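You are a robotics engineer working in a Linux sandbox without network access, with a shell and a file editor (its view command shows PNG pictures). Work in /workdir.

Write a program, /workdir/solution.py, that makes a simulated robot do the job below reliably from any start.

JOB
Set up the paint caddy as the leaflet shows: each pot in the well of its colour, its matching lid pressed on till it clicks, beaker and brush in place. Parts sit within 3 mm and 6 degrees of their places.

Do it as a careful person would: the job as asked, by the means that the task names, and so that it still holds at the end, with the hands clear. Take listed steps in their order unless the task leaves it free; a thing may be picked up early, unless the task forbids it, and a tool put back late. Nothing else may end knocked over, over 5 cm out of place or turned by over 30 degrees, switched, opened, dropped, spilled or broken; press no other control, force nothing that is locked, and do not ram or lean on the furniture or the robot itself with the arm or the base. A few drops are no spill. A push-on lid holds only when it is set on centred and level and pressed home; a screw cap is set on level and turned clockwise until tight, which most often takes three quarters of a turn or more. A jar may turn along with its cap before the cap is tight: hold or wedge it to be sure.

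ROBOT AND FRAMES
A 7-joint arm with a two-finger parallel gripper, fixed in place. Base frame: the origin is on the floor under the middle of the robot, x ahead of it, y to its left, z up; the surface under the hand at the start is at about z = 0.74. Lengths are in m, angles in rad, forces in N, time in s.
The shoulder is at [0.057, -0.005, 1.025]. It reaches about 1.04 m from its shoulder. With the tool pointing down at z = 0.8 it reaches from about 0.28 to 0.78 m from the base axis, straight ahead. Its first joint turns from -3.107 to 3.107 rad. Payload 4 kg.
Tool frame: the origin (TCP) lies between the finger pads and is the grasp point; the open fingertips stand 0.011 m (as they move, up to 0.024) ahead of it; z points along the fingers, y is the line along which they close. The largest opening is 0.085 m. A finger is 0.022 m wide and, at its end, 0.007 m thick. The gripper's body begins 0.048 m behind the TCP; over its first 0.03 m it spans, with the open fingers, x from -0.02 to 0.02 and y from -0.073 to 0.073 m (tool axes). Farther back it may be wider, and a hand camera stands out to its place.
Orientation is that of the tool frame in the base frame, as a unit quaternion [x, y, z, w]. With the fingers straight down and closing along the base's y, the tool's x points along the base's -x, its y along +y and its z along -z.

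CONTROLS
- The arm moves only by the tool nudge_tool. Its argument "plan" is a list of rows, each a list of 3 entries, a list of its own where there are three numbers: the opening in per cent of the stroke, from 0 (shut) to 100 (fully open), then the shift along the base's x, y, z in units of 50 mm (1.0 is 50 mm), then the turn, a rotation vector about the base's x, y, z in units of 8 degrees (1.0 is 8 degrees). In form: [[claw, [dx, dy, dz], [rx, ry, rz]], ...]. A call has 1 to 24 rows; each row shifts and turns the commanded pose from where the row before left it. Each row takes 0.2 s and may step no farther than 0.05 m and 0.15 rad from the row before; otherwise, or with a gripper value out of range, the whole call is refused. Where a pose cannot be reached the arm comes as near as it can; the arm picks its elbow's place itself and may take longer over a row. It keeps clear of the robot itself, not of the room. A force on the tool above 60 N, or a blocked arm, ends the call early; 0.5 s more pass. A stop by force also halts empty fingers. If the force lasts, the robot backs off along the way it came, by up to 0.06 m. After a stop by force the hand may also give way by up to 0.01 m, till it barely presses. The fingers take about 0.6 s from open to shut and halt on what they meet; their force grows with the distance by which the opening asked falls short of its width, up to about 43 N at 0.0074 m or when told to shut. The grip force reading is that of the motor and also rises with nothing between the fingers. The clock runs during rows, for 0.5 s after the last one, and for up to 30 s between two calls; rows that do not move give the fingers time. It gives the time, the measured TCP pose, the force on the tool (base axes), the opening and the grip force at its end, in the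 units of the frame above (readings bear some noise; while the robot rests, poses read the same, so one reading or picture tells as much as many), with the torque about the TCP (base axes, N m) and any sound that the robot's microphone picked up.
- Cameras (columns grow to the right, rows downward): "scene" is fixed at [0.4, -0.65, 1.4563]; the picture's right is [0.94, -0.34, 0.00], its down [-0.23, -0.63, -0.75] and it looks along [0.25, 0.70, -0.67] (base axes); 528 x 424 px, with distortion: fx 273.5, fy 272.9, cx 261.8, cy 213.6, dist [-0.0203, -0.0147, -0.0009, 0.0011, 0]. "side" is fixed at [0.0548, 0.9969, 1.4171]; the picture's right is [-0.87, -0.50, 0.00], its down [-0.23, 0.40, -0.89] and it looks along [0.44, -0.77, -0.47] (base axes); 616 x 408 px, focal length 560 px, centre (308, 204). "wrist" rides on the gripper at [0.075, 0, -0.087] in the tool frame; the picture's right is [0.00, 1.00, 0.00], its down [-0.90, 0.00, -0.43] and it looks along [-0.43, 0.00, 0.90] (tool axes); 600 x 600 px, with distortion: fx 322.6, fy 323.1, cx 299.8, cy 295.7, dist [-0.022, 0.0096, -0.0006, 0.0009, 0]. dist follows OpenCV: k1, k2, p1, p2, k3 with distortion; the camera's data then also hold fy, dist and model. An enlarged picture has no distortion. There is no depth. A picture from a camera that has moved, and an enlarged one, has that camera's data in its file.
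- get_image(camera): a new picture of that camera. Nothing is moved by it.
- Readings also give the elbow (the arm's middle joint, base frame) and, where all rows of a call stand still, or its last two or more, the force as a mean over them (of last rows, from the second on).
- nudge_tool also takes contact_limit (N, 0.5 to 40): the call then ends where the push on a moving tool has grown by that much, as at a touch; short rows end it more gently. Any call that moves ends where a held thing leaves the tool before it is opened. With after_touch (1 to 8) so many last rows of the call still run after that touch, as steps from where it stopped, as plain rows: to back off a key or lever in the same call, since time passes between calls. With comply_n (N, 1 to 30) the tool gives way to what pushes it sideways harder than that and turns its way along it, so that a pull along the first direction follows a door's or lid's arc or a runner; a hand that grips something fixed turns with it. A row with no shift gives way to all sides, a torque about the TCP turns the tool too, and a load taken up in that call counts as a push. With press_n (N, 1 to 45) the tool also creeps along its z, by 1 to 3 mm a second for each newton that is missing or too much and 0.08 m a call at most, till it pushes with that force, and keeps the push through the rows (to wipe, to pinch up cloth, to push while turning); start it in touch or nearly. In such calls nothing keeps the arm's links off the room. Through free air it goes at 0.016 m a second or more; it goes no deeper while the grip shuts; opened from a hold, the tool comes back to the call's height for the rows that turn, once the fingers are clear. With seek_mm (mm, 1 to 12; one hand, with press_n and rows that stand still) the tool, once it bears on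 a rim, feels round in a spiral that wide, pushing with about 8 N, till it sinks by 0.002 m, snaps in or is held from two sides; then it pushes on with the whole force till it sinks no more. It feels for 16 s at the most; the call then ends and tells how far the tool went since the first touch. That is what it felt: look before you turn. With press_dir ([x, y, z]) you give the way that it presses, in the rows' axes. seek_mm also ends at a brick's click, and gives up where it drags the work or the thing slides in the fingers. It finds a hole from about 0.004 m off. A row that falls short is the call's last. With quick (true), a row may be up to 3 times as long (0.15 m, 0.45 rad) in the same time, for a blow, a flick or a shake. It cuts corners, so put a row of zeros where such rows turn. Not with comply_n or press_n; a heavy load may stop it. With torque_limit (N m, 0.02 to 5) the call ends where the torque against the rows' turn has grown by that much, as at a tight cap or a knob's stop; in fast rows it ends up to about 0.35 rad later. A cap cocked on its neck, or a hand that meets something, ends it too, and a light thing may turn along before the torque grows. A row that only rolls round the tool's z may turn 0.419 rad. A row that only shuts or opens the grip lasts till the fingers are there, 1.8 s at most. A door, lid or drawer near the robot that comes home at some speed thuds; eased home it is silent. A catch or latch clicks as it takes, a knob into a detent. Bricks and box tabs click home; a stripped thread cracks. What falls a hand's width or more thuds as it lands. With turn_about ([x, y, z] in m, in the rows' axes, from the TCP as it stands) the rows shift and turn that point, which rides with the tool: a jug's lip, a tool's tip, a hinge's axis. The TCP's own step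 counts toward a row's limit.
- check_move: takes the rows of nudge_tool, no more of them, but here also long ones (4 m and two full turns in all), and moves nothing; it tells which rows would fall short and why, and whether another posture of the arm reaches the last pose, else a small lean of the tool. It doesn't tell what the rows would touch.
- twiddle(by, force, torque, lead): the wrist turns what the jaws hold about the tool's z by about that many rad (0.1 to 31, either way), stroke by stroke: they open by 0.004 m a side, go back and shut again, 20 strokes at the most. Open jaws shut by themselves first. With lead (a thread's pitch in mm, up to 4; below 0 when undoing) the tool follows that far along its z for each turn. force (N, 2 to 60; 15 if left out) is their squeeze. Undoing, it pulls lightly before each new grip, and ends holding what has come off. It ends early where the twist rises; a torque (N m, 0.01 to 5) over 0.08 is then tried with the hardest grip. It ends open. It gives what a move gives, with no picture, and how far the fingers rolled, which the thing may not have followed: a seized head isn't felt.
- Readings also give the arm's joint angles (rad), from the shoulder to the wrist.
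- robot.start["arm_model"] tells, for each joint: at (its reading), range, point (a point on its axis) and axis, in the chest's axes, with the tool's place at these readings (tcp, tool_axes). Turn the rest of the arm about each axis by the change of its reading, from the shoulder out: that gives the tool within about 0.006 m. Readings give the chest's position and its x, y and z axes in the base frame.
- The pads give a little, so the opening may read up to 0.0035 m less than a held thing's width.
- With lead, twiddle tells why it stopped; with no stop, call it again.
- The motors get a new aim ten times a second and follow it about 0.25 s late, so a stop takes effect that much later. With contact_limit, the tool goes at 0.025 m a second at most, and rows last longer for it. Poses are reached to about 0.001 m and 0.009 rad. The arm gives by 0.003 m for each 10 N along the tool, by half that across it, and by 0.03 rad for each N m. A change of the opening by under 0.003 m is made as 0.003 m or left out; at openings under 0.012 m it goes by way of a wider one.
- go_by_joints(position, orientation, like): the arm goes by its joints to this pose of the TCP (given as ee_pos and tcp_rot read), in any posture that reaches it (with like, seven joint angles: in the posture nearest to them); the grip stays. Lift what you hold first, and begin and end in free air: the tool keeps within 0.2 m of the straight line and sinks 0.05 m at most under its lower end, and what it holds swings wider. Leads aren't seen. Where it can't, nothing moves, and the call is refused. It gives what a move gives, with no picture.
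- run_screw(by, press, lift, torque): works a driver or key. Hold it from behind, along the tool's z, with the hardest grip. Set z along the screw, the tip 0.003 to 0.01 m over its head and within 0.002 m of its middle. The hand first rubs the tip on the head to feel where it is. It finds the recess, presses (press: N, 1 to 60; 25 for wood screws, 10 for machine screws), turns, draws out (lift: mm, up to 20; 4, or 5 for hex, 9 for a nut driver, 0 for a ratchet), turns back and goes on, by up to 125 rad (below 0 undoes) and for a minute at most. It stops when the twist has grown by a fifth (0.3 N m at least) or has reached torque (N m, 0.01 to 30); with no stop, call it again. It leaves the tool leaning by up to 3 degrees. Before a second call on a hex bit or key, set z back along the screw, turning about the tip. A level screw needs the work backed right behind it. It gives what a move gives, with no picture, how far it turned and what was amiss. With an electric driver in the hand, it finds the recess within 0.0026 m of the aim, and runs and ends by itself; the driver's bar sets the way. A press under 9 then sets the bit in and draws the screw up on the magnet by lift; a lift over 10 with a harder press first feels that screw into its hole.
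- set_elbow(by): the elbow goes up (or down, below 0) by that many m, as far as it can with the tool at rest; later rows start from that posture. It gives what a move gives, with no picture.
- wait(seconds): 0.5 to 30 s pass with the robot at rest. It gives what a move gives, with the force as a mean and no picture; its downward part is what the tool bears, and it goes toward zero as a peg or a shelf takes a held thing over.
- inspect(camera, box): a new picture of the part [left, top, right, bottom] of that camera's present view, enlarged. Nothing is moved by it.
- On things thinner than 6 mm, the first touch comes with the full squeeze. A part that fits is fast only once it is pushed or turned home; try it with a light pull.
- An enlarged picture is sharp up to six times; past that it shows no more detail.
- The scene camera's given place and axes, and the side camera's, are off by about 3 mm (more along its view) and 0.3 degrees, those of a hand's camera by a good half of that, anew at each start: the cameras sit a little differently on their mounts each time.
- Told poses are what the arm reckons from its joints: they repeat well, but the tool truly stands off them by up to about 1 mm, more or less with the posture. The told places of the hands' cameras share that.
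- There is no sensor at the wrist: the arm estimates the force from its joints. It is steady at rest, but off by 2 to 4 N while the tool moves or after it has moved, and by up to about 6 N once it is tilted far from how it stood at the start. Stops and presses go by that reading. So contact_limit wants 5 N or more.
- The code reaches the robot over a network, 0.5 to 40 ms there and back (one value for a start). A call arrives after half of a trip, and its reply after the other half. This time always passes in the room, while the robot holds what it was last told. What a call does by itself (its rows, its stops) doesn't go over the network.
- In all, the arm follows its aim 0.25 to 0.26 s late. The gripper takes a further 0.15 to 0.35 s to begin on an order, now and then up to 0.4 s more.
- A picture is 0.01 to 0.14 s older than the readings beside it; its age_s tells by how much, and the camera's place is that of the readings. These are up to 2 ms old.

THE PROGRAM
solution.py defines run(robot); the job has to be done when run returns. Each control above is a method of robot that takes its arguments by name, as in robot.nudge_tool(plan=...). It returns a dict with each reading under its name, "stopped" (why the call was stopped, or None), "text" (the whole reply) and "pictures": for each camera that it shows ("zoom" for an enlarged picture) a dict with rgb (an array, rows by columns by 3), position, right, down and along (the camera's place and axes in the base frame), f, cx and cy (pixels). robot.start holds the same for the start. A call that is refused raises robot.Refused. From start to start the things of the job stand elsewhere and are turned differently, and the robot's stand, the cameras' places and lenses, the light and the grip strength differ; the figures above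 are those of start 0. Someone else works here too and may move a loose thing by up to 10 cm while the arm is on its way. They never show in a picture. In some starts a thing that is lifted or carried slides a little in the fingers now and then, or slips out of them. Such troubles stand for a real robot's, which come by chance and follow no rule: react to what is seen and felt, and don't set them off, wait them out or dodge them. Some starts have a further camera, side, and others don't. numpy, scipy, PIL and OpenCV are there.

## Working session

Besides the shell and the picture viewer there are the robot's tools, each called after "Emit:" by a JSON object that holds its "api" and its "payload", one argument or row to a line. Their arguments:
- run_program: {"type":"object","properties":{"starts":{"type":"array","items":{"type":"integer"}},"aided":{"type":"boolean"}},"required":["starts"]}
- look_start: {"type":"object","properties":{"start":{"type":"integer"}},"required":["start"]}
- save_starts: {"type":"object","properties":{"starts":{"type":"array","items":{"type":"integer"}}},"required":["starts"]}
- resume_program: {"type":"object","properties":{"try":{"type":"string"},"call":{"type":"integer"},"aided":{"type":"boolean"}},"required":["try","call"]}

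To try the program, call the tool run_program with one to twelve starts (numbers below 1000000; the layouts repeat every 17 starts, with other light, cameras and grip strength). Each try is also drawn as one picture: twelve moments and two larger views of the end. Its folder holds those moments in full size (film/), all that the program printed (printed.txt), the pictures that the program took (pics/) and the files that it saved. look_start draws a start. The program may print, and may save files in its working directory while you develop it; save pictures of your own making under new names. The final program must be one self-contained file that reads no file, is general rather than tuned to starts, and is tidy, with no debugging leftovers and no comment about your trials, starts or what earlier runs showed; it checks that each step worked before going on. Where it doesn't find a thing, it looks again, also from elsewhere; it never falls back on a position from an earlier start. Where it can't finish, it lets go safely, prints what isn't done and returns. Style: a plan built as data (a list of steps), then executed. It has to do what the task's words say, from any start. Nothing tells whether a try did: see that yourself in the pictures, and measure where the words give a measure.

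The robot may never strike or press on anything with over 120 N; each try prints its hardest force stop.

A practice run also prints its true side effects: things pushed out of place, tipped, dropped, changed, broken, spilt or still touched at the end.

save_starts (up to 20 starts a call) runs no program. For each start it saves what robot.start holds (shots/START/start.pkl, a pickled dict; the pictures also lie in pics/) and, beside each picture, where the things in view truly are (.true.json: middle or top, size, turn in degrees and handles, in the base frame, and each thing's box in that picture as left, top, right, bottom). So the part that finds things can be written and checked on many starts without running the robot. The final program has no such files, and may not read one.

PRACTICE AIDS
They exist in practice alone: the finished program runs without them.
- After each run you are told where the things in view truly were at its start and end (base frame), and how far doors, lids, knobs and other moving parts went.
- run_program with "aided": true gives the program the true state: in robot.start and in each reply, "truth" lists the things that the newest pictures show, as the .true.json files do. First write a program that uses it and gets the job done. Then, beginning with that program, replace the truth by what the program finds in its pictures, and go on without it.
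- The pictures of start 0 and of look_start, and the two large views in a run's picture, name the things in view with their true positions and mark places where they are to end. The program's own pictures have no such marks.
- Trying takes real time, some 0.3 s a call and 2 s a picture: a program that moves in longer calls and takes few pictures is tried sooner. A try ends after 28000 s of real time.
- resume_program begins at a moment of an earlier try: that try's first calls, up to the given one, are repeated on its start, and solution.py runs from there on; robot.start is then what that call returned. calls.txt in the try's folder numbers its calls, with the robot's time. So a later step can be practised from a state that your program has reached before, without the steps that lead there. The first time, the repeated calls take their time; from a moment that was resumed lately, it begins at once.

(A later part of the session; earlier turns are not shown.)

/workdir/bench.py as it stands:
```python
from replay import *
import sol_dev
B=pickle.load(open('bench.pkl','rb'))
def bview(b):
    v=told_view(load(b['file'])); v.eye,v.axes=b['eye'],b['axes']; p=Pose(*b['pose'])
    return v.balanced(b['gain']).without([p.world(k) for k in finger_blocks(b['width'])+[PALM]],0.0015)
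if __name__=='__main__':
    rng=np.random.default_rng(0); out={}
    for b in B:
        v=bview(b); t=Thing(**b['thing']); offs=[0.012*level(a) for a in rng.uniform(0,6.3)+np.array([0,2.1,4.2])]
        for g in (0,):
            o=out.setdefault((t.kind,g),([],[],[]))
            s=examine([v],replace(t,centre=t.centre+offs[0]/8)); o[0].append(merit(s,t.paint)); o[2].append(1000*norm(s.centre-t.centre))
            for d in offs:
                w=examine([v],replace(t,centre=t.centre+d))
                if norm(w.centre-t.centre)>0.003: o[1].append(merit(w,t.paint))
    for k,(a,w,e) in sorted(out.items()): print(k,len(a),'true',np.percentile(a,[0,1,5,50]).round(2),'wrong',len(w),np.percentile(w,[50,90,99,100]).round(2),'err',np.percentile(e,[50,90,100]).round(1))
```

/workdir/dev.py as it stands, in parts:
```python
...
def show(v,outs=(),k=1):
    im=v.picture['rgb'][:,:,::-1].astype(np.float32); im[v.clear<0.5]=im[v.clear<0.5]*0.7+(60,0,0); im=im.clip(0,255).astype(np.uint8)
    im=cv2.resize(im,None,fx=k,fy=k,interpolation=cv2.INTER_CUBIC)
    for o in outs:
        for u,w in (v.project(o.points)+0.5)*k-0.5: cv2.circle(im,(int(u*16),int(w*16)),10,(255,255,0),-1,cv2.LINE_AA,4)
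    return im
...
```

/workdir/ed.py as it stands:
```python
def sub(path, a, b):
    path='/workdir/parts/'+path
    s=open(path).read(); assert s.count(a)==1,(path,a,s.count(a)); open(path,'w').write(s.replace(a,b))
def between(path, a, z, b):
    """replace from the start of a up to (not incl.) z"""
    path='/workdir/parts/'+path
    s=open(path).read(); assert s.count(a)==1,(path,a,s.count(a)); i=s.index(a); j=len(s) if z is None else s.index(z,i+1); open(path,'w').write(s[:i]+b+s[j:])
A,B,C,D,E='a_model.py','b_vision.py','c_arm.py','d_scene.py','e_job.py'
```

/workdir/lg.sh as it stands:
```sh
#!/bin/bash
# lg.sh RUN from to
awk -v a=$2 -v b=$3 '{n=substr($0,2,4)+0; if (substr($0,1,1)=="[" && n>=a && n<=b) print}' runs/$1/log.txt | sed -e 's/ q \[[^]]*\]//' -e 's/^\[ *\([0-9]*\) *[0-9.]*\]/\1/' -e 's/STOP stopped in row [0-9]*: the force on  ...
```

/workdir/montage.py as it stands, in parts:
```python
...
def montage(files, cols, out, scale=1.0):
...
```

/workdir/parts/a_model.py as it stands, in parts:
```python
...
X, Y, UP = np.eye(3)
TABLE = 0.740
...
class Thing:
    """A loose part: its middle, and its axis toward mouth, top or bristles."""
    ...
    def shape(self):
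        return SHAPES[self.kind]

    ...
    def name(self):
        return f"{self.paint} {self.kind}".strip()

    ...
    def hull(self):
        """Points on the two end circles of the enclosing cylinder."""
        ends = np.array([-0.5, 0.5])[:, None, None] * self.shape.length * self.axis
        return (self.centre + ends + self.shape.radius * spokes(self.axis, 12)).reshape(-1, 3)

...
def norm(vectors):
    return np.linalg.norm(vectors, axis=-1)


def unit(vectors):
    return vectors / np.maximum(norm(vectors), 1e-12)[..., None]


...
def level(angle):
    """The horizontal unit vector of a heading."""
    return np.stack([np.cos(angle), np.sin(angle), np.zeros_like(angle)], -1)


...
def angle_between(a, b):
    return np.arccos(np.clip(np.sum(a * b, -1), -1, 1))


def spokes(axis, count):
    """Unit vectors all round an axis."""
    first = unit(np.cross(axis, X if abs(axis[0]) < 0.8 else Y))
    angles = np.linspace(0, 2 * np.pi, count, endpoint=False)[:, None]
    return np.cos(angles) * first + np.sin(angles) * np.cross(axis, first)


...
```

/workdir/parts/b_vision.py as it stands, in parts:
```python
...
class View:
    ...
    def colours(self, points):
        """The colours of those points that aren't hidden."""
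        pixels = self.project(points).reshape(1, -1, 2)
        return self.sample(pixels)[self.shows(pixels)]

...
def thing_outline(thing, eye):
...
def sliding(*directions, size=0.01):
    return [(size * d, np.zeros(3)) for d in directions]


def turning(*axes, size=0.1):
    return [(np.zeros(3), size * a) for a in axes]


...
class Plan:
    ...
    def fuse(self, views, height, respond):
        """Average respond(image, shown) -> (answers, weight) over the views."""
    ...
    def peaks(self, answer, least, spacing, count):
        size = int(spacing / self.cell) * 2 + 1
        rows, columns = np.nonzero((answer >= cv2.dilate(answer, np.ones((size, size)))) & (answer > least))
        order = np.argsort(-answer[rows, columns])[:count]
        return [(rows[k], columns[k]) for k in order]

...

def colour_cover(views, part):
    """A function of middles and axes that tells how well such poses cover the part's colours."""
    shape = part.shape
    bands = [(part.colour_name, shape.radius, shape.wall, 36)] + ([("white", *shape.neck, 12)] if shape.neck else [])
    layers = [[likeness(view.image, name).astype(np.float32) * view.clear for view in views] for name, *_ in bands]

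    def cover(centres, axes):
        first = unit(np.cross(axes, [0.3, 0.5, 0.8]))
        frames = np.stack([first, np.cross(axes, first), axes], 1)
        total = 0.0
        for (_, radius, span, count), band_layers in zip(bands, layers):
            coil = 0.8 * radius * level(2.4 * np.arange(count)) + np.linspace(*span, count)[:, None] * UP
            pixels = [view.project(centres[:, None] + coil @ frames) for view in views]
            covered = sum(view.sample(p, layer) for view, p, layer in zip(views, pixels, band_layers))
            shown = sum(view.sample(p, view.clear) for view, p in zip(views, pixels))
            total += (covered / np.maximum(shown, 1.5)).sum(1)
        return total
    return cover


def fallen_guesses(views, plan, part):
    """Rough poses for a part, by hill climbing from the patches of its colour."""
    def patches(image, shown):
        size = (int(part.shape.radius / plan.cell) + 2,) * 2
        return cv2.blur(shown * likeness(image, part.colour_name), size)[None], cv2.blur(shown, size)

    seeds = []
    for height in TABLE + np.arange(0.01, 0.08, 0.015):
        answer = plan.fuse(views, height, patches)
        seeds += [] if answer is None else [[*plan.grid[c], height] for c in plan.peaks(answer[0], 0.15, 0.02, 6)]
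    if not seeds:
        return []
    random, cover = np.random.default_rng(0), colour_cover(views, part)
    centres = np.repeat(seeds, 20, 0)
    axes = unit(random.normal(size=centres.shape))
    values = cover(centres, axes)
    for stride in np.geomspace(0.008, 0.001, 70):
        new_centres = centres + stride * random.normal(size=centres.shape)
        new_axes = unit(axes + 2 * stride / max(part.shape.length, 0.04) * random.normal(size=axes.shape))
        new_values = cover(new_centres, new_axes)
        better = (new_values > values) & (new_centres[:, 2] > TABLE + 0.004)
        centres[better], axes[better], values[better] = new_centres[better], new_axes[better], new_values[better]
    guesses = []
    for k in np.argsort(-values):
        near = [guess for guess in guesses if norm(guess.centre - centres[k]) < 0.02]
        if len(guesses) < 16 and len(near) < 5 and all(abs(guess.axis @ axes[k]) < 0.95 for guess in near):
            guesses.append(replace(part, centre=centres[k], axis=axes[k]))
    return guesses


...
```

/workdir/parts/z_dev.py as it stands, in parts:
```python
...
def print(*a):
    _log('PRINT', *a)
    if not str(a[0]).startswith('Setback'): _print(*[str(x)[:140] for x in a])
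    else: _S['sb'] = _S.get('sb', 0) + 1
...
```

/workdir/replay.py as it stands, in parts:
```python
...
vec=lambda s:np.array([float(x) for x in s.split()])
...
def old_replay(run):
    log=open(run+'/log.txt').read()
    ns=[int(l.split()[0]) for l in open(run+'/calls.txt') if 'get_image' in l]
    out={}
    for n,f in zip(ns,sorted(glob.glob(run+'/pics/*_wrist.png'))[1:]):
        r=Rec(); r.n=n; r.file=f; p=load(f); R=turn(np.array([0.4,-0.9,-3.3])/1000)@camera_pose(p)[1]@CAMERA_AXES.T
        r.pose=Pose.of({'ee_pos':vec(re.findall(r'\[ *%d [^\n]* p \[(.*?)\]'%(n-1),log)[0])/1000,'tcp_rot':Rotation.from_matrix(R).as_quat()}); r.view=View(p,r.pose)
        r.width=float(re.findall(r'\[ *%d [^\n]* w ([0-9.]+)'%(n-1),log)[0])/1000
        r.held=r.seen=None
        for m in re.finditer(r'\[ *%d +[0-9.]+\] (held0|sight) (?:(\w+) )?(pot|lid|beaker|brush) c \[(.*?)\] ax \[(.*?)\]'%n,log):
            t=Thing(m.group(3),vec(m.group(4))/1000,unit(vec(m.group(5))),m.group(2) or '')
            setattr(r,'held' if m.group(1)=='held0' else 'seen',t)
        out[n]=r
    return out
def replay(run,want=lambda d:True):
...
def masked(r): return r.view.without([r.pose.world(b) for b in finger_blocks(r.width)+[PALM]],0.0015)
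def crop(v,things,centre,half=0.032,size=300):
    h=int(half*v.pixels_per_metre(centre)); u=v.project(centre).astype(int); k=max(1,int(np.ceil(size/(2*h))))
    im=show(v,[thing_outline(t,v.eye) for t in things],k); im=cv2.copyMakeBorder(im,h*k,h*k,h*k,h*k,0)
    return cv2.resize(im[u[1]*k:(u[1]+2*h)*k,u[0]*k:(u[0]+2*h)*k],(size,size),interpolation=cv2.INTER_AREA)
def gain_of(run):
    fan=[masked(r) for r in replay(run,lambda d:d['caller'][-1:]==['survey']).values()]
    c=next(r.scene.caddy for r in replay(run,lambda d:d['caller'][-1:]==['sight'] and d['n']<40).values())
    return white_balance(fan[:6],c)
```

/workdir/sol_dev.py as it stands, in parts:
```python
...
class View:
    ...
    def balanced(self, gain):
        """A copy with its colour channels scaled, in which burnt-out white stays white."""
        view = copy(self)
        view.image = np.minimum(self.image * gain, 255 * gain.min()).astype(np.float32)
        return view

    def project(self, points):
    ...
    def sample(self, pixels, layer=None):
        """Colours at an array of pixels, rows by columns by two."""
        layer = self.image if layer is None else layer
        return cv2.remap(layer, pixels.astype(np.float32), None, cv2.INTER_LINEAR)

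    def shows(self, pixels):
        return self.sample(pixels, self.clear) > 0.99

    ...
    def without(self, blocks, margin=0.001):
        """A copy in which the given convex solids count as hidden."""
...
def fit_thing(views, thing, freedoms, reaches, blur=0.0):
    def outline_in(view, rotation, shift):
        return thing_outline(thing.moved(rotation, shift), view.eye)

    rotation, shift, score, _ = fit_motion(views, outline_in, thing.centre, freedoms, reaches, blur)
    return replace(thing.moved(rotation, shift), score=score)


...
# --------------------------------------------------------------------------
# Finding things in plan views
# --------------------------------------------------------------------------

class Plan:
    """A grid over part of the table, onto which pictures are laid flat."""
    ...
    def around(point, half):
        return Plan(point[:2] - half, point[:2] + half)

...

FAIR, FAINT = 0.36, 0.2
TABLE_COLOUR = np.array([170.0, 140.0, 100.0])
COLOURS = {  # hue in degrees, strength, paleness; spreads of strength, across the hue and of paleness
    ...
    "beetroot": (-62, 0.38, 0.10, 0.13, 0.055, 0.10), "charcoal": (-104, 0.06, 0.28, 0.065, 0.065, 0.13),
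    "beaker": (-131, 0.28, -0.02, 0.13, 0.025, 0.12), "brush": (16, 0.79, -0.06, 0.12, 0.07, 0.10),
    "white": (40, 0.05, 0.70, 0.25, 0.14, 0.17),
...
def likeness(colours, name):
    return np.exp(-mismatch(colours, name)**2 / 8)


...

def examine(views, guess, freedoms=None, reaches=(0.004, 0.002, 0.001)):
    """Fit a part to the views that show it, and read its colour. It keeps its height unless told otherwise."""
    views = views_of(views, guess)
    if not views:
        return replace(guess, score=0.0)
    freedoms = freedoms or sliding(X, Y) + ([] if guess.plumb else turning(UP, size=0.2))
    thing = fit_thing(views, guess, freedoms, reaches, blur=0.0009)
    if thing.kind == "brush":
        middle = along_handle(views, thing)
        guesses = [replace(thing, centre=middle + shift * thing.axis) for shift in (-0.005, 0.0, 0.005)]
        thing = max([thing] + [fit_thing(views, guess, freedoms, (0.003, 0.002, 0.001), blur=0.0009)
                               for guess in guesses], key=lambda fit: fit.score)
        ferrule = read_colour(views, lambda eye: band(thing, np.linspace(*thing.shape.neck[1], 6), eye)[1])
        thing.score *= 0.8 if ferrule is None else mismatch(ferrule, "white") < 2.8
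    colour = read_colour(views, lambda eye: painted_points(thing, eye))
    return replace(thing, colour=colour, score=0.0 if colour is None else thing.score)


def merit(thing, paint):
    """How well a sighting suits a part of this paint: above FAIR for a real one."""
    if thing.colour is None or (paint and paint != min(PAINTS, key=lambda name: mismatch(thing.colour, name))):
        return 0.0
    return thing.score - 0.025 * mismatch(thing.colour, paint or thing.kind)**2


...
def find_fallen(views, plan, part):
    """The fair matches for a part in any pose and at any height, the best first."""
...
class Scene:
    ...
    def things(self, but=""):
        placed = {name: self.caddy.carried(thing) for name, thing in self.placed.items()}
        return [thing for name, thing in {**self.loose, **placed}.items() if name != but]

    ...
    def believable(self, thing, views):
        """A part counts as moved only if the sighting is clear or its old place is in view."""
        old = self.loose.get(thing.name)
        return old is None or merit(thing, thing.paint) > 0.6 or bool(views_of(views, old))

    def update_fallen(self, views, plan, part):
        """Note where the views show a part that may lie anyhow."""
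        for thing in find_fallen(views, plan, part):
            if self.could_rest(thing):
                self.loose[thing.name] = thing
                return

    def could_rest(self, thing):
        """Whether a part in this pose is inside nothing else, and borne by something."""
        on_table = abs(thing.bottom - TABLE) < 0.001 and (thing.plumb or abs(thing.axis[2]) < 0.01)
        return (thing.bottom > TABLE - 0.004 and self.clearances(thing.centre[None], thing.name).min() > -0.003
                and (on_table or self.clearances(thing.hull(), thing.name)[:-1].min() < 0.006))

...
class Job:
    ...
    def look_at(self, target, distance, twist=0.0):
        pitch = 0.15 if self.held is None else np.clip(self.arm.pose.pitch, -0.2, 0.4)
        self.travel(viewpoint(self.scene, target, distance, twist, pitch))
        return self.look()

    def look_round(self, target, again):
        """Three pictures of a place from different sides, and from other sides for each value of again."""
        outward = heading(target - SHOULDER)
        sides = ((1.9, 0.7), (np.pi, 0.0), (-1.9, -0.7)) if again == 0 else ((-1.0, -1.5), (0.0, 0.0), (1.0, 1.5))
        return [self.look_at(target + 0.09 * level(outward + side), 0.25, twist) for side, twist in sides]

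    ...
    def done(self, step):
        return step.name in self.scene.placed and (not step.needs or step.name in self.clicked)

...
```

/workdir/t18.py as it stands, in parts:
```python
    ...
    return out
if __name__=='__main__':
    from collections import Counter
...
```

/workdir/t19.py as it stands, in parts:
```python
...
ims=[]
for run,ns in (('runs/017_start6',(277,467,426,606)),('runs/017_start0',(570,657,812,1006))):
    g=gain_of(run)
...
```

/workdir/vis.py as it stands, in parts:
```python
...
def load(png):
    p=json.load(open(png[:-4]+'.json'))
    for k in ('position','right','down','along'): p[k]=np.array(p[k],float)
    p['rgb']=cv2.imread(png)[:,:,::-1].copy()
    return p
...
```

View /workdir/v/a.png

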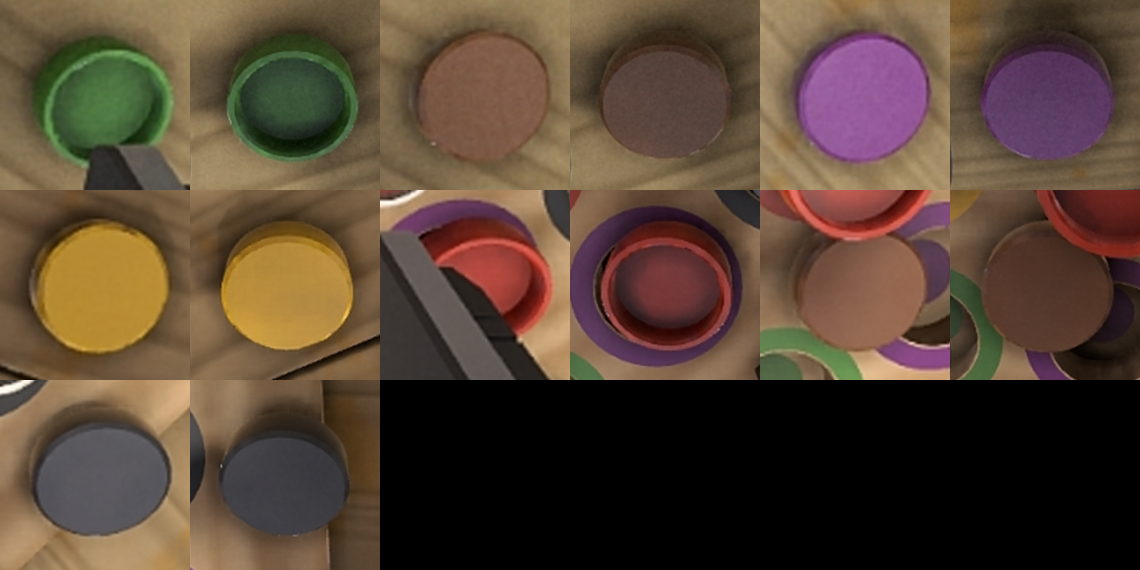

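```bash
cd /workdir && cat > t20.py <<'EOF'
from bench import *
def meas(v,t):
    face=t.centre+np.sign((v.eye-t.centre)@t.axis)*0.0067*t.axis
    px=v.project(face+np.arange(0.011,0.0176,0.0008)[:,None,None]*spokes(t.axis,32))
    L=np.log(v.sample(px).max(-1)+10)[:,v.shows(px).all(0)]
    if L.shape[1]<12: return None
    return np.mean(L.max(0)-L.min(0)), np.median(L.max(0)-L.min(0)), np.mean(L[-1]-L[-5:].min(0)),np.percentile(L[-2:].max(0)-L[-6:].min(0),65)
U=[]
for b in B:
    t=Thing(**b['thing'])
    if t.kind=='lid':
        v=bview(b); U.append(meas(v,examine([v],t)))
print('upright',len(U)); print(np.percentile([u for u in U if u],[50,90,99,100],axis=0).round(3))
for run,ns in (('runs/017_start6',(467,426,606,646)),('runs/017_start0',(570,657,812,1006,1778))):
    g=gain_of(run)
    for n0 in ns:
        R=list(replay(run,lambda d:n0<d['n']<n0+22 and d['caller'][-1:] in (['sight'],['search'])).values())
        S=[r for r in R if r.caller[-1]=='sight']; t=S[-1].scene.loose[S[-1].step]; o=[]
        for r in R:
            v=masked(r).balanced(g); e=examine([v],t); m=meas(v,e); o.append('-' if m is None else '/'.join('%.0f'%(100*x) for x in m)+'(%.0f,%.0f)'%(100*e.score,100*examine([v],replace(t,axis=-t.axis)).score))
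        print(n0,t.paint,' '.join(o))
EOF
python3 t20.py
```

```text
upright 290
[[0.029 0.024 0.005 0.017]
 [0.054 0.041 0.015 0.03 ]
 [0.082 0.072 0.025 0.044]
 [0.115 0.113 0.027 0.049]]
467 spinach 30/29/30/30(69,89) 32/33/26/27(67,83) 27/27/22/37(96,77) 63/63/47/66(58,92) 50/48/48/53(81,90)
426 cinnamon 3/2/0/2(55,41) 2/2/1/1(74,48) 4/3/0/3(71,53) 4/3/1/2(75,49) 4/3/2/3(77,56)
606 beetroot 4/3/0/3(73,42) 2/2/1/2(74,52) 5/4/0/4(74,40) 3/3/0/1(84,38) 4/4/1/3(88,61)
646 charcoal 6/5/0/3(76,52) 4/4/1/3(80,50) 4/4/1/3(89,56) 6/6/1/5(84,56) 7/6/2/4(80,55)
570 turmeric 1/1/0/1(72,53) 1/0/0/0(67,54) 1/1/0/1(63,56) 1/1/0/1(94,60) 2/2/1/2(97,68)
657 paprika 42/26/28/52(0,0) 41/32/40/38(91,81) 38/37/34/45(99,83) 62/60/54/78(91,91) 66/73/54/81(95,88)
812 cinnamon 6/2/3/2(58,46) 2/1/0/1(85,55) 3/3/1/2(73,42) 2/1/0/1(80,49) 4/3/1/1(72,45)
1006 charcoal 5/4/1/3(78,52) 3/3/0/1(85,55) 5/3/0/4(76,56) 5/3/0/3(73,53) 4/3/1/3(84,56)
1778 spinach 2/2/0/1(69,43) - 2/2/0/1(63,42) 4/2/0/1(90,52) 3/3/1/1(94,63)
```

```bash
cd /workdir && cat > t19.py <<'EOF'
from replay import *
ims=[]
for run,a,b in (('runs/017_start6',687,703),('runs/017_start0',1120,1135)):
    g=gain_of(run)
    R=list(replay(run,lambda d:a<d['n']<b and d['caller'][-1:] in (['sight'],['search'])).values())
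    S=[r for r in R if r.caller[-1]=='sight']; t=S[0].scene.loose[S[0].step]
    for r in R[-5:]:
        v=masked(r).balanced(g); e=examine([v],t); print(r.n,'%.2f %.2f'%(e.score,merit(e,'')),None if e.colour is None else e.colour.round(),end='; ')
        ims.append(crop(v,[t],t.centre,0.05,240))
montage(ims,5,'v/a.png')
EOF
python3 t19.py; ./lg.sh 017_start0 1129 1139 | cut -c1-110
```

```text
693 0.71 0.54 [ 59. 102. 175.]; 695 0.74 0.34 [ 73. 128. 215.]; 697 0.76 0.63 [ 52.  93. 163.]; 699 0.75 0.74 [ 8. 30. 64.]; 701 0.82 0.81 [ 6. 28. 60.]; 1125 0.76 0.33 [ 77. 133. 217.]; 1127 0.79 0.63 [ 67. 105. 177.]; 1129 0.56 0.31 [ 68. 113. 196.]; 1132 0.81 0.61 [ 71. 111. 186.]; 1134 0.81 0.52 [ 80. 124. 207.]; 1129 fallen 3 
1129 FOUND beaker c [762.3 -85.4 765. ] ax [57.3 0.1 0. ] sc 0.69 merit 0.44
1129 best_grip [762.3 -84.1 774.7] tw -84 pi 7.0 ro 0.0 reach 16 strain 5.0
1130 nudge 24 p [746. -60.4 875.9] F [-0.1 0.8 2. ] w 76.0 g 0 
1131 nudge 10 p [746. -60.3 876. ] F [-0.1 0.8 1.9] w 76.0 g 0 
1132 sight beaker c [762.9 -86.1 765. ] ax [57.3 0.3 0. ] sc 0.81 merit 0.61
1133 nudge 12 p [746.6 -58.9 875.3] F [0.1 0.9 1.8] w 76.0 g 0 
1134 sight beaker c [763.1 -85.9 765. ] ax [57.3 0.3 0. ] sc 0.82 merit 0.53
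1134 grip [763.1 -84.6 774.7] tw -83 pi 7.0 ro 0.0 reach 16
1135 nudge 24 G p [744.9 -60.1 873.3] F [-0.6 0.9 1.3] w 76.0 g 0 
1136 nudge 12 G p [741.6 -60.8 867.3] F [-0.6 0.5 0.6] w 76.0 g 0 
1137 nudge 1 p [741.4 -60.8 867.3] F [-0.8 0.7 0.4] w 0.0 g 31 
1138 nudge 1 p [741.3 -60.8 868. ] F [-0.5 0.9 0.5] w 60.8 g 0 
1139 nudge 3 p [738.1 -57.6 889.7] F [-2.1 0. 0.2] w 60.8 g 0 
1139 PRINT Setback: the fingers missed the beaker
1139 SEARCH beaker [ 0.8 -0.1 0.8]
```

View /workdir/v/a.png

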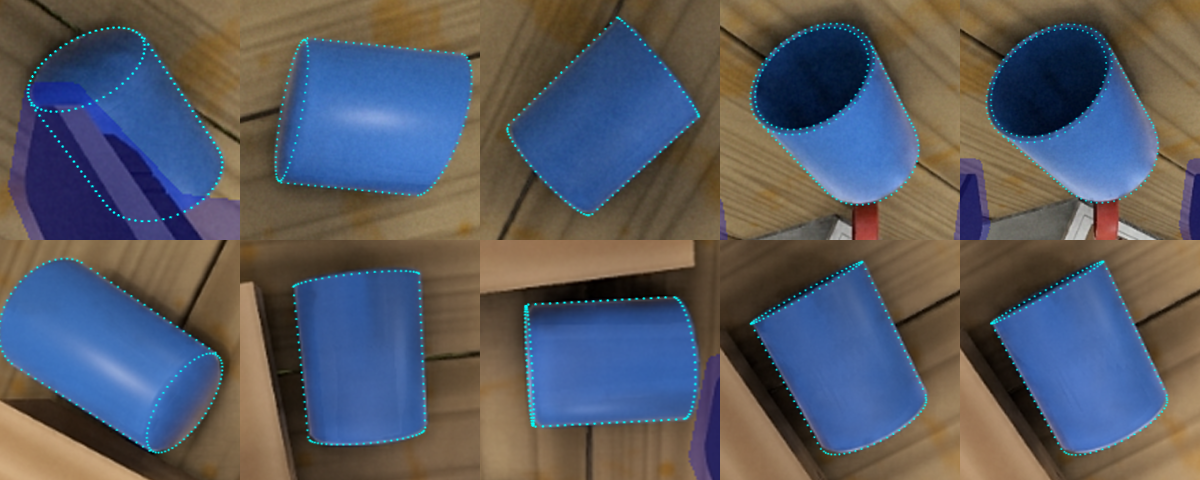

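```bash
cd /workdir && cat > /tmp/e11.py <<'EOF'
from ed import *
sub(B,'"beaker": (-131, 0.28, -0.02, 0.13, 0.025, 0.12)','"beaker": (-131, 0.40, -0.02, 0.20, 0.035, 0.12)')
sub(B,'def examine(','''def lid_vote(view, lid):
    """1 if the view bears out which side of a lid is its even top, -1 if it belies it, else 0."""
    facing = unit(view.eye - lid.centre) @ lid.axis
    face = lid.centre + np.sign(facing) * lid.shape.length / 2 * lid.axis
    pixels = view.project(face + np.linspace(0.011, 0.0172, 8)[:, None, None] * spokes(lid.axis, 32))
    light = np.log(view.sample(pixels) + 20)[:, view.shows(pixels).all(0)]
    if abs(facing) < 0.5 or light.shape[1] < 12:
        return 0
    return np.sign(facing) * np.sign(UNEVEN - np.median(np.ptp(light, axis=0).mean(-1)))


def examine(''')
sub(B,'''    if thing.kind == "brush":
        middle''','''    if thing.kind == "lid" and sum(lid_vote(view, thing) for view in views) < 0:
        thing = fit_thing(views, replace(thing, axis=-thing.axis), freedoms, (0.002, 0.001), blur=0.0009)
    if thing.kind == "brush":
        middle''')
sub(B,'FAIR, FAINT = 0.36, 0.2\n','CLEAR, FAIR, FAINT = 0.6, 0.36, 0.2\nUNEVEN = 0.15\n')
sub(D,'merit(thing, thing.paint) > 0.6 or','merit(thing, thing.paint) > CLEAR or')
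sub(D,'''        for thing in find_fallen(views, plan, part):
''','''        uncovered = [thing.hull() for thing in self.things() if merit(examine(views, thing), thing.paint) > CLEAR]
        for thing in find_fallen([view.without(uncovered, 0.0005) for view in views], plan, part):
''')
between(E,'        sides = ((1.9','\n\n    # Finding things','''        return [self.look_at(target - 0.09 * level(outward + side), 0.25, 0.6 * side)
                for side in ((-1.25, 0.0, 1.25), (2.1, 0.5, -2.1))[again]]''')
EOF
PYTHONPATH=. python3 /tmp/e11.py; cat > t20.py <<'EOF'
from bench import *
def meas(view,lid):
    facing = unit(view.eye - lid.centre) @ lid.axis
    face = lid.centre + np.sign(facing) * lid.shape.length / 2 * lid.axis
    pixels = view.project(face + np.linspace(0.011, 0.0172, 8)[:, None, None] * spokes(lid.axis, 32))
    light = np.log(view.sample(pixels) + 20)[:, view.shows(pixels).all(0)]
    return np.median(np.ptp(light, axis=0).mean(-1)) if light.shape[1]>11 else np.nan
U=[];P=[];M=[]
for b in B:
    t=Thing(**b['thing']); v=bview(b)
    if t.kind=='lid': U.append(meas(v,examine([v],t)))
    if t.kind=='pot': l=examine([v],replace(t,kind='lid',centre=t.centre+0.021*UP)); P.append((meas(v,l),merit(l,t.paint),l.axis[2]))
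    if t.kind=='beaker': M.append(merit(examine([v],t),''))
print('upright',np.nanpercentile(U,[50,90,99,100]).round(3),'pot as lid',np.nanpercentile(P,[0,1,50,99,100],axis=0).T.round(2),'beaker',np.percentile(M,[0,50]))
for run,ns in (('runs/017_start6',(467,)),('runs/017_start0',(657,))):
    g=gain_of(run)
    for n0 in ns:
        R=list(replay(run,lambda d:n0<d['n']<n0+22 and d['caller'][-1:] in (['sight'],['search'])).values())
        S=[r for r in R if r.caller[-1]=='sight']; t=S[-1].scene.loose[S[-1].step]
        print([(round(float(meas(v,e)),2),round(float(merit(e,t.paint)),2),round(e.axis[2])) for v in [masked(r).balanced(g) for r in R] for e in [examine([v],t)]])
run='runs/017_start6'; g=gain_of(run); R=list(replay(run,lambda d:216<d['n']<236 and d['caller'][-1:]==['search']).values())
ims=[]
for rs in (R[:3],R[3:6]):
    vs=[masked(r).balanced(g) for r in rs]; sc=rs[0].scene; part=Thing('lid',np.zeros(3),paint='turmeric'); c=np.array([0.471,-0.389,0.792])
    un=[t for t in sc.things() if merit(examine(vs,t),t.paint)>CLEAR]; print([t.name for t in un])
    F=find_fallen([v.without([t.hull() for t in un],0.0005) for v in vs],Plan.around(c,0.25),part)
    for t in F[:4]: print((1000*(t.centre-c)).round(1),t.axis.round(2),round(merit(t,t.paint),2),sc.could_rest(t))
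    ims+=[crop(v,F[:1],c,0.06,200) for v in vs]
montage(ims,6,'v/a.png')
EOF
python3 t20.py
```

```text
upright [0.025 0.045 0.079 0.098] pot as lid [[ 0.1   0.16  0.56  1.2   1.28]
 [-0.01  0.15  0.27  0.53  0.55]
 [-1.   -1.   -1.   -1.    1.  ]] beaker [0.7042 0.879 ]
[(0.18, 0.89, -1), (0.2, 0.8, -1), (0.21, 0.75, -1), (0.39, 0.86, -1), (0.32, 0.84, -1)]
[(0.4, -0.05, 1), (0.32, 0.77, -1), (0.23, 0.83, -1), (0.37, 0.85, -1), (0.38, 0.78, -1)]
['cinnamon lid', 'turmeric pot', 'paprika pot', 'cinnamon pot', 'spinach pot', 'beetroot pot', 'charcoal pot']
['beetroot lid', 'turmeric pot', 'paprika pot', 'cinnamon pot', 'spinach pot', 'beetroot pot', 'charcoal pot']
[-6.1  4.6 -0.3] [-0.88 -0.48  0.  ] 0.48 True
```

View /workdir/v/a.png

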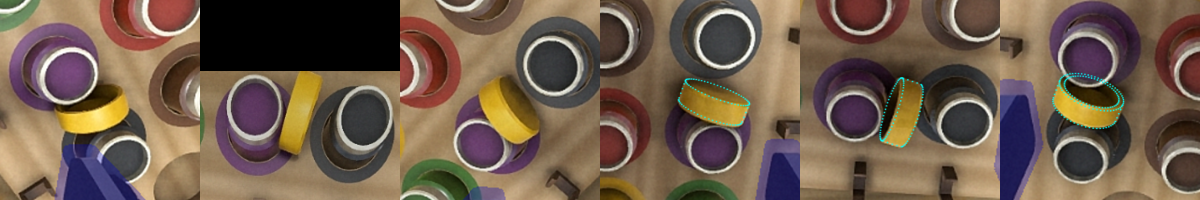

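```bash
cd /workdir && sed -i 's/^UNEVEN = 0.15/UNEVEN = 0.135/' parts/b_vision.py && cat > t21.py <<'EOF'
from replay import *
run='runs/017_start6'; g=gain_of(run); R=list(replay(run,lambda d:216<d['n']<236 and d['caller'][-1:]==['search']).values())
for rs in (R[:3],R[3:6]):
    vs=[masked(r).balanced(g) for r in rs]; sc=rs[0].scene; part=Thing('lid',np.zeros(3),paint='turmeric'); c=np.array([0.465,-0.3845,0.792]); ax=unit(np.array([.88,.48,0]))
    un=[t for t in sc.things() if merit(examine(vs,t),t.paint)>CLEAR]; vs=[v.without([t.hull() for t in un],0.0005) for v in vs]
    Gs=fallen_guesses(vs,Plan.around(c,0.25),part); cov=colour_cover(vs,part)
    print(len(Gs),'true cover',cov(c[None],ax[None]))
    for t in Gs[:16]:
        if norm(t.centre-c)<0.03:
            fr=sliding(X,Y,UP)+turning(*spokes(t.axis,4)[:2],size=0.3); E=[examine(vs,replace(t,axis=a),fr,(0.005, 0.004, 0.003, 0.002, 0.001)) for a in (t.axis,-t.axis)]
            print((1000*(t.centre-c)).round(),round(t.axis@ax,2),cov(t.centre[None],t.axis[None]).round(1),[((1000*(e.centre-c)).round().tolist(),round(float(e.axis@ax),2),round(float(e.score),2),round(float(merit(e,'turmeric')),2)) for e in E])
    for a in (ax,-ax):
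        e=examine(vs,replace(part,centre=c,axis=a)); print('true',e.score,e.colour,[round(float(v.shows(v.project(thing_outline(e,v.eye).points)[None]).mean()),2) for v in vs],[round(float(fit_thing([v],e,sliding(X,Y),(0.001,),0.0009).score),2) for v in vs])
EOF
python3 t21.py
```

```text
16 true cover [18.7517]
true 0.55623835 [226.6559 184.9111  51.9609] [0.51, 0.86, 0.69] [0.67, 0.61, 0.47]
true 0.6453121 [226.9733 184.1801  51.7497] [0.49, 0.82, 0.67] [0.45, 0.63, 0.75]
16 true cover [20.58]
[-3.  3.  2.] -0.99 [23.6] [([-0.0, -2.0, 5.0], -0.98, 0.45, 0.4), ([-0.0, -0.0, 1.0], 0.99, 0.35, 0.3)]
true 0.51474136 [174.7758 132.1779  42.3473] [0.72, 0.77, 0.41] [0.62, 0.42, 0.49]
true 0.5327898 [177.5603 133.9581  42.7522] [0.71, 0.79, 0.4] [0.69, 0.41, 0.51]
```

```bash
cd /workdir && cat > t21.py <<'EOF'
from replay import *
run='runs/017_start6'; g=gain_of(run); R=list(replay(run,lambda d:216<d['n']<236 and d['caller'][-1:]==['search']).values())
rs=R[:3]
vs=[masked(r).balanced(g) for r in rs]; sc=rs[0].scene; part=Thing('lid',np.zeros(3),paint='turmeric'); c=np.array([0.465,-0.3845,0.792])
un=[t for t in sc.things() if merit(examine(vs,t),t.paint)>CLEAR]; vs=[v.without([t.hull() for t in un],0.0005) for v in vs]
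Gs=fallen_guesses(vs,Plan.around(c,0.25),part)
ims=[]
for v in vs[:2]:
    ims.append(cv2.resize(show(v,[thing_outline(t,v.eye) for t in Gs]),(330,330),interpolation=cv2.INTER_AREA)); ims.append(cv2.resize(np.dstack([255*likeness(v.image,'turmeric')*v.clear]*3).astype(np.uint8),(330,330)))
montage(ims,4,'v/a.png')
EOF
python3 t21.py
```

```text
(no output)
```

View /workdir/v/a.png

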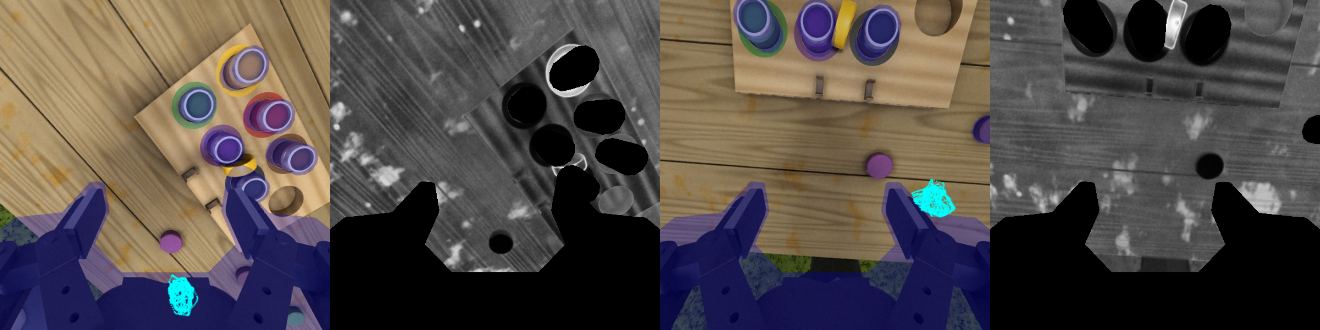

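```bash
cd /workdir && cat > /tmp/e12.py <<'EOF'
from ed import *
between(B,'def colour_cover(','    def cover(','''def standing_out(view, name):
    """How much each pixel is of a named colour and unlike most of the picture; 0 where hidden."""
    levels = (np.log2(view.image + 16) * 4).astype(int).clip(16, 35) - 16
    bins = np.ravel_multi_index(np.moveaxis(levels, -1, 0), (20, 20, 20))
    shares = np.bincount(bins.ravel(), view.clear.ravel(), 20**3) / view.clear.sum()
    return (view.clear * likeness(view.image, name) / (1 + shares[bins] / 0.015)).astype(np.float32)


def colour_cover(views, part):
    """A function of middles and axes that tells how well such poses cover the part's colours."""
    shape = part.shape
    bands = [(part.colour_name, shape.radius, shape.wall, 36)] + ([("white", *shape.neck, 12)] if shape.neck else [])
    layers = [[standing_out(view, name) for view in views] for name, *_ in bands]

''')
sub(B,'np.maximum(shown, 1.5)).sum(1)','(shown + 0.7)).sum(1)')
between(B,'    def patches(','    if not seeds','''    def patches(image, shown):
        size = (int(part.shape.radius / plan.cell) + 2,) * 2
        return cv2.blur(shown * image, size)[None], cv2.blur(shown, size)

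    marked, seeds = [copy(view) for view in views], []
    for view in marked:
        view.image = standing_out(view, part.colour_name)
    for height in TABLE + np.arange(0.01, 0.08, 0.015):
        answer = plan.fuse(marked, height, patches)
        seeds += [] if answer is None else [[*plan.grid[c], height] for c in plan.peaks(answer[0], 0.1, 0.02, 8)]
''')
sub(B,'& (new_centres[:, 2] > TABLE + 0.004)','& (np.abs(new_centres[:, 2] - TABLE - 0.045) < 0.041)')
sub(B,'if norm(guess.centre - centres[k]) < 0.02]\n        if len(guesses) < 16 and len(near) < 5','if norm((guess.centre - centres[k])[:2]) < 0.03]\n        if len(guesses) < 24 and len(near) < 5')
EOF
cp parts/b_vision.py /tmp/b_old.py; cat > mkfall.py <<'EOF'
from replay import *
C=[]
for run in sys.argv[1:]:
    A=replay(run,lambda d:d['caller'][-1:] in (['sight'],['search'])); ns=sorted(A); g=getattr(A[ns[0]],'gain',None); g=gain_of(run) if g is None else g; log=open(run+'/log.txt').read(); done=[]
    for m in re.finditer(r'\[ *(\d+) +[\d.]+\] FOUND (?:(\w+) )?(pot|lid|beaker|brush) c \[(.*?)\] ax \[(.*?)\].*merit (\S+)',log):
        n=int(m.group(1)); t=Thing(m.group(3),vec(m.group(4))/1000,unit(vec(m.group(5))),m.group(2) or '')
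        if float(m.group(6))<0.43 or any(norm(t.centre-d)<0.01 for d in done) or n==523: continue
        done.append(t.centre); k=ns.index(n); C.append((run,ns[k-2:k+1],g,dict(vars(t))))
if 'runs/017_start6' in sys.argv:
    run='runs/017_start6'; ns=sorted(replay(run,lambda d:216<d['n']<236 and d['caller'][-1:]==['search']))
    for s in (ns[:3],ns[3:6]): C.append((run,s,gain_of(run),dict(vars(Thing('lid',np.array([0.465,-0.3845,0.792]),unit(np.array([.88,.48,0])),'turmeric')))))
pickle.dump(C,open('fall.pkl','wb')); print(len(C))
EOF
cat > t22.py <<'EOF'
from replay import *
from multiprocessing import Pool
def one(c):
    run,ns,g,t=c; t=Thing(**t); rs=list(replay(run,lambda d:d['n'] in ns).values()); vs=[masked(r).balanced(g) for r in rs]; sc=rs[0].scene; sc.loose.pop(t.name,None); plan=Plan.around(t.centre+[0.03,0.02,0],0.25)
    un=[u.hull() for u in sc.things() if merit(examine(vs,u),u.paint)>CLEAR]; Gs=fallen_guesses([v.without(un,0.0005) for v in vs],plan,t)
    rank=[k for k,u in enumerate(Gs) if norm(u.centre-t.centre)<0.012]; t0=time.time()
    sc.update_fallen(vs,plan,t); f=sc.loose.get(t.name)
    return f"{t.name[:4]}{t.kind[0]} r{rank[:1]} "+('MISS' if f is None else '%.0fmm %.0f° m%.2f'%(1000*norm(f.centre-t.centre),np.degrees(angle_between(f.axis,t.axis)),merit(f,f.paint)))+' %.0fs'%(time.time()-t0)
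if __name__=='__main__': print(' | '.join(Pool(2).map(one,pickle.load(open('fall.pkl','rb')))))
EOF
export OMP_NUM_THREADS=1; python3 mkfall.py runs/017_start0 runs/017_start6; PYTHONPATH=. python3 /tmp/e12.py; python3 t22.py
```

```text
28multiprocessing.pool.RemoteTraceback: 
"""
Traceback (most recent call last):
  File "/workdir/t22.py", line 7, in one
    sc.update_fallen(vs,plan,t); f=sc.loose.get(t.name)
    ~~~~~~~~~~~~~~~~^^^^^^^^^^^
  File "/workdir/sol_dev.py", line 1176, in update_fallen
    for thing in find_fallen([view.without(uncovered, 0.0005) for view in views], plan, part):
                 ~~~~~~~~~~~^^^^^^^^^^^^^^^^^^^^^^^^^^^^^^^^^^^^^^^^^^^^^^^^^^^^^^^^^^^^^^^^^
  File "/workdir/sol_dev.py", line 913, in find_fallen
    thing = examine(views, replace(guess, axis=axis), freedoms, (0.005, 0.004, 0.003, 0.002, 0.001))
  File "/workdir/sol_dev.py", line 780, in examine
    thing = max([thing] + [fit_thing(views, guess, freedoms, (0.003, 0.002, 0.001), blur=0.0009)
                           ~~~~~~~~~^^^^^^^^^^^^^^^^^^^^^^^^^^^^^^^^^^^^^^^^^^^^^^^^^^^^^^^^^^^^
  File "/workdir/sol_dev.py", line 470, in fit_thing
    rotation, shift, score, _ = fit_motion(views, outline_in, thing.centre, freedoms, reaches, blur)
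                                ~~~~~~~~~~^^^^^^^^^^^^^^^^^^^^^^^^^^^^^^^^^^^^^^^^^^^^^^^^^^^^^^^^^^
  File "/workdir/sol_dev.py", line 437, in fit_motion
    points, normals, found, weight = find_edges(view, outline_in(view, rotation, shift), pixel_reach, grain)
                                     ~~~~~~~~~~^^^^^^^^^^^^^^^^^^^^^^^^^^^^^^^^^^^^^^^^^^^^^^^^^^^^^^^^^^^^^
  File "/workdir/sol_dev.py", line 395, in find_edges
    shown = view.shows(track)
  File "/workdir/sol_dev.py", line 309, in shows
    return self.sample(pixels, self.clear) > 0.99
           ~~~~~~~~~~~^^^^^^^^^^^^^^^^^^^^
  File "/workdir/sol_dev.py", line 306, in sample
    return cv2.remap(layer, pixels.astype(np.float32), None, cv2.INTER_LINEAR)
           ~~~~~~~~~^^^^^^^^^^^^^^^^^^^^^^^^^^^^^^^^^^^^^^^^^^^^^^^^^^^^^^^^^^
cv2.error: OpenCV(4.12.0) /io/opencv/modules/imgproc/src/imgwarp.cpp:1703: error: (-215:Assertion failed) !_map1.empty() in function 'remap'

"""

The above exception was the direct cause of the following exception:

Traceback (most recent call last):
  File "/workdir/t22.py", line 9, in <module>
    if __name__=='__main__': print(' | '.join(Pool(2).map(one,pickle.load(open('fall.pkl','rb')))))
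                                              ~~~~~~~~~~~^^^^^^^^^^^^^^^^^^^^^^^^^^^^^^^^^^^^^^^^
cv2.error: OpenCV(4.12.0) /io/opencv/modules/imgproc/src/imgwarp.cpp:1703: error: (-215:Assertion failed) !_map1.empty() in function 'remap'
```

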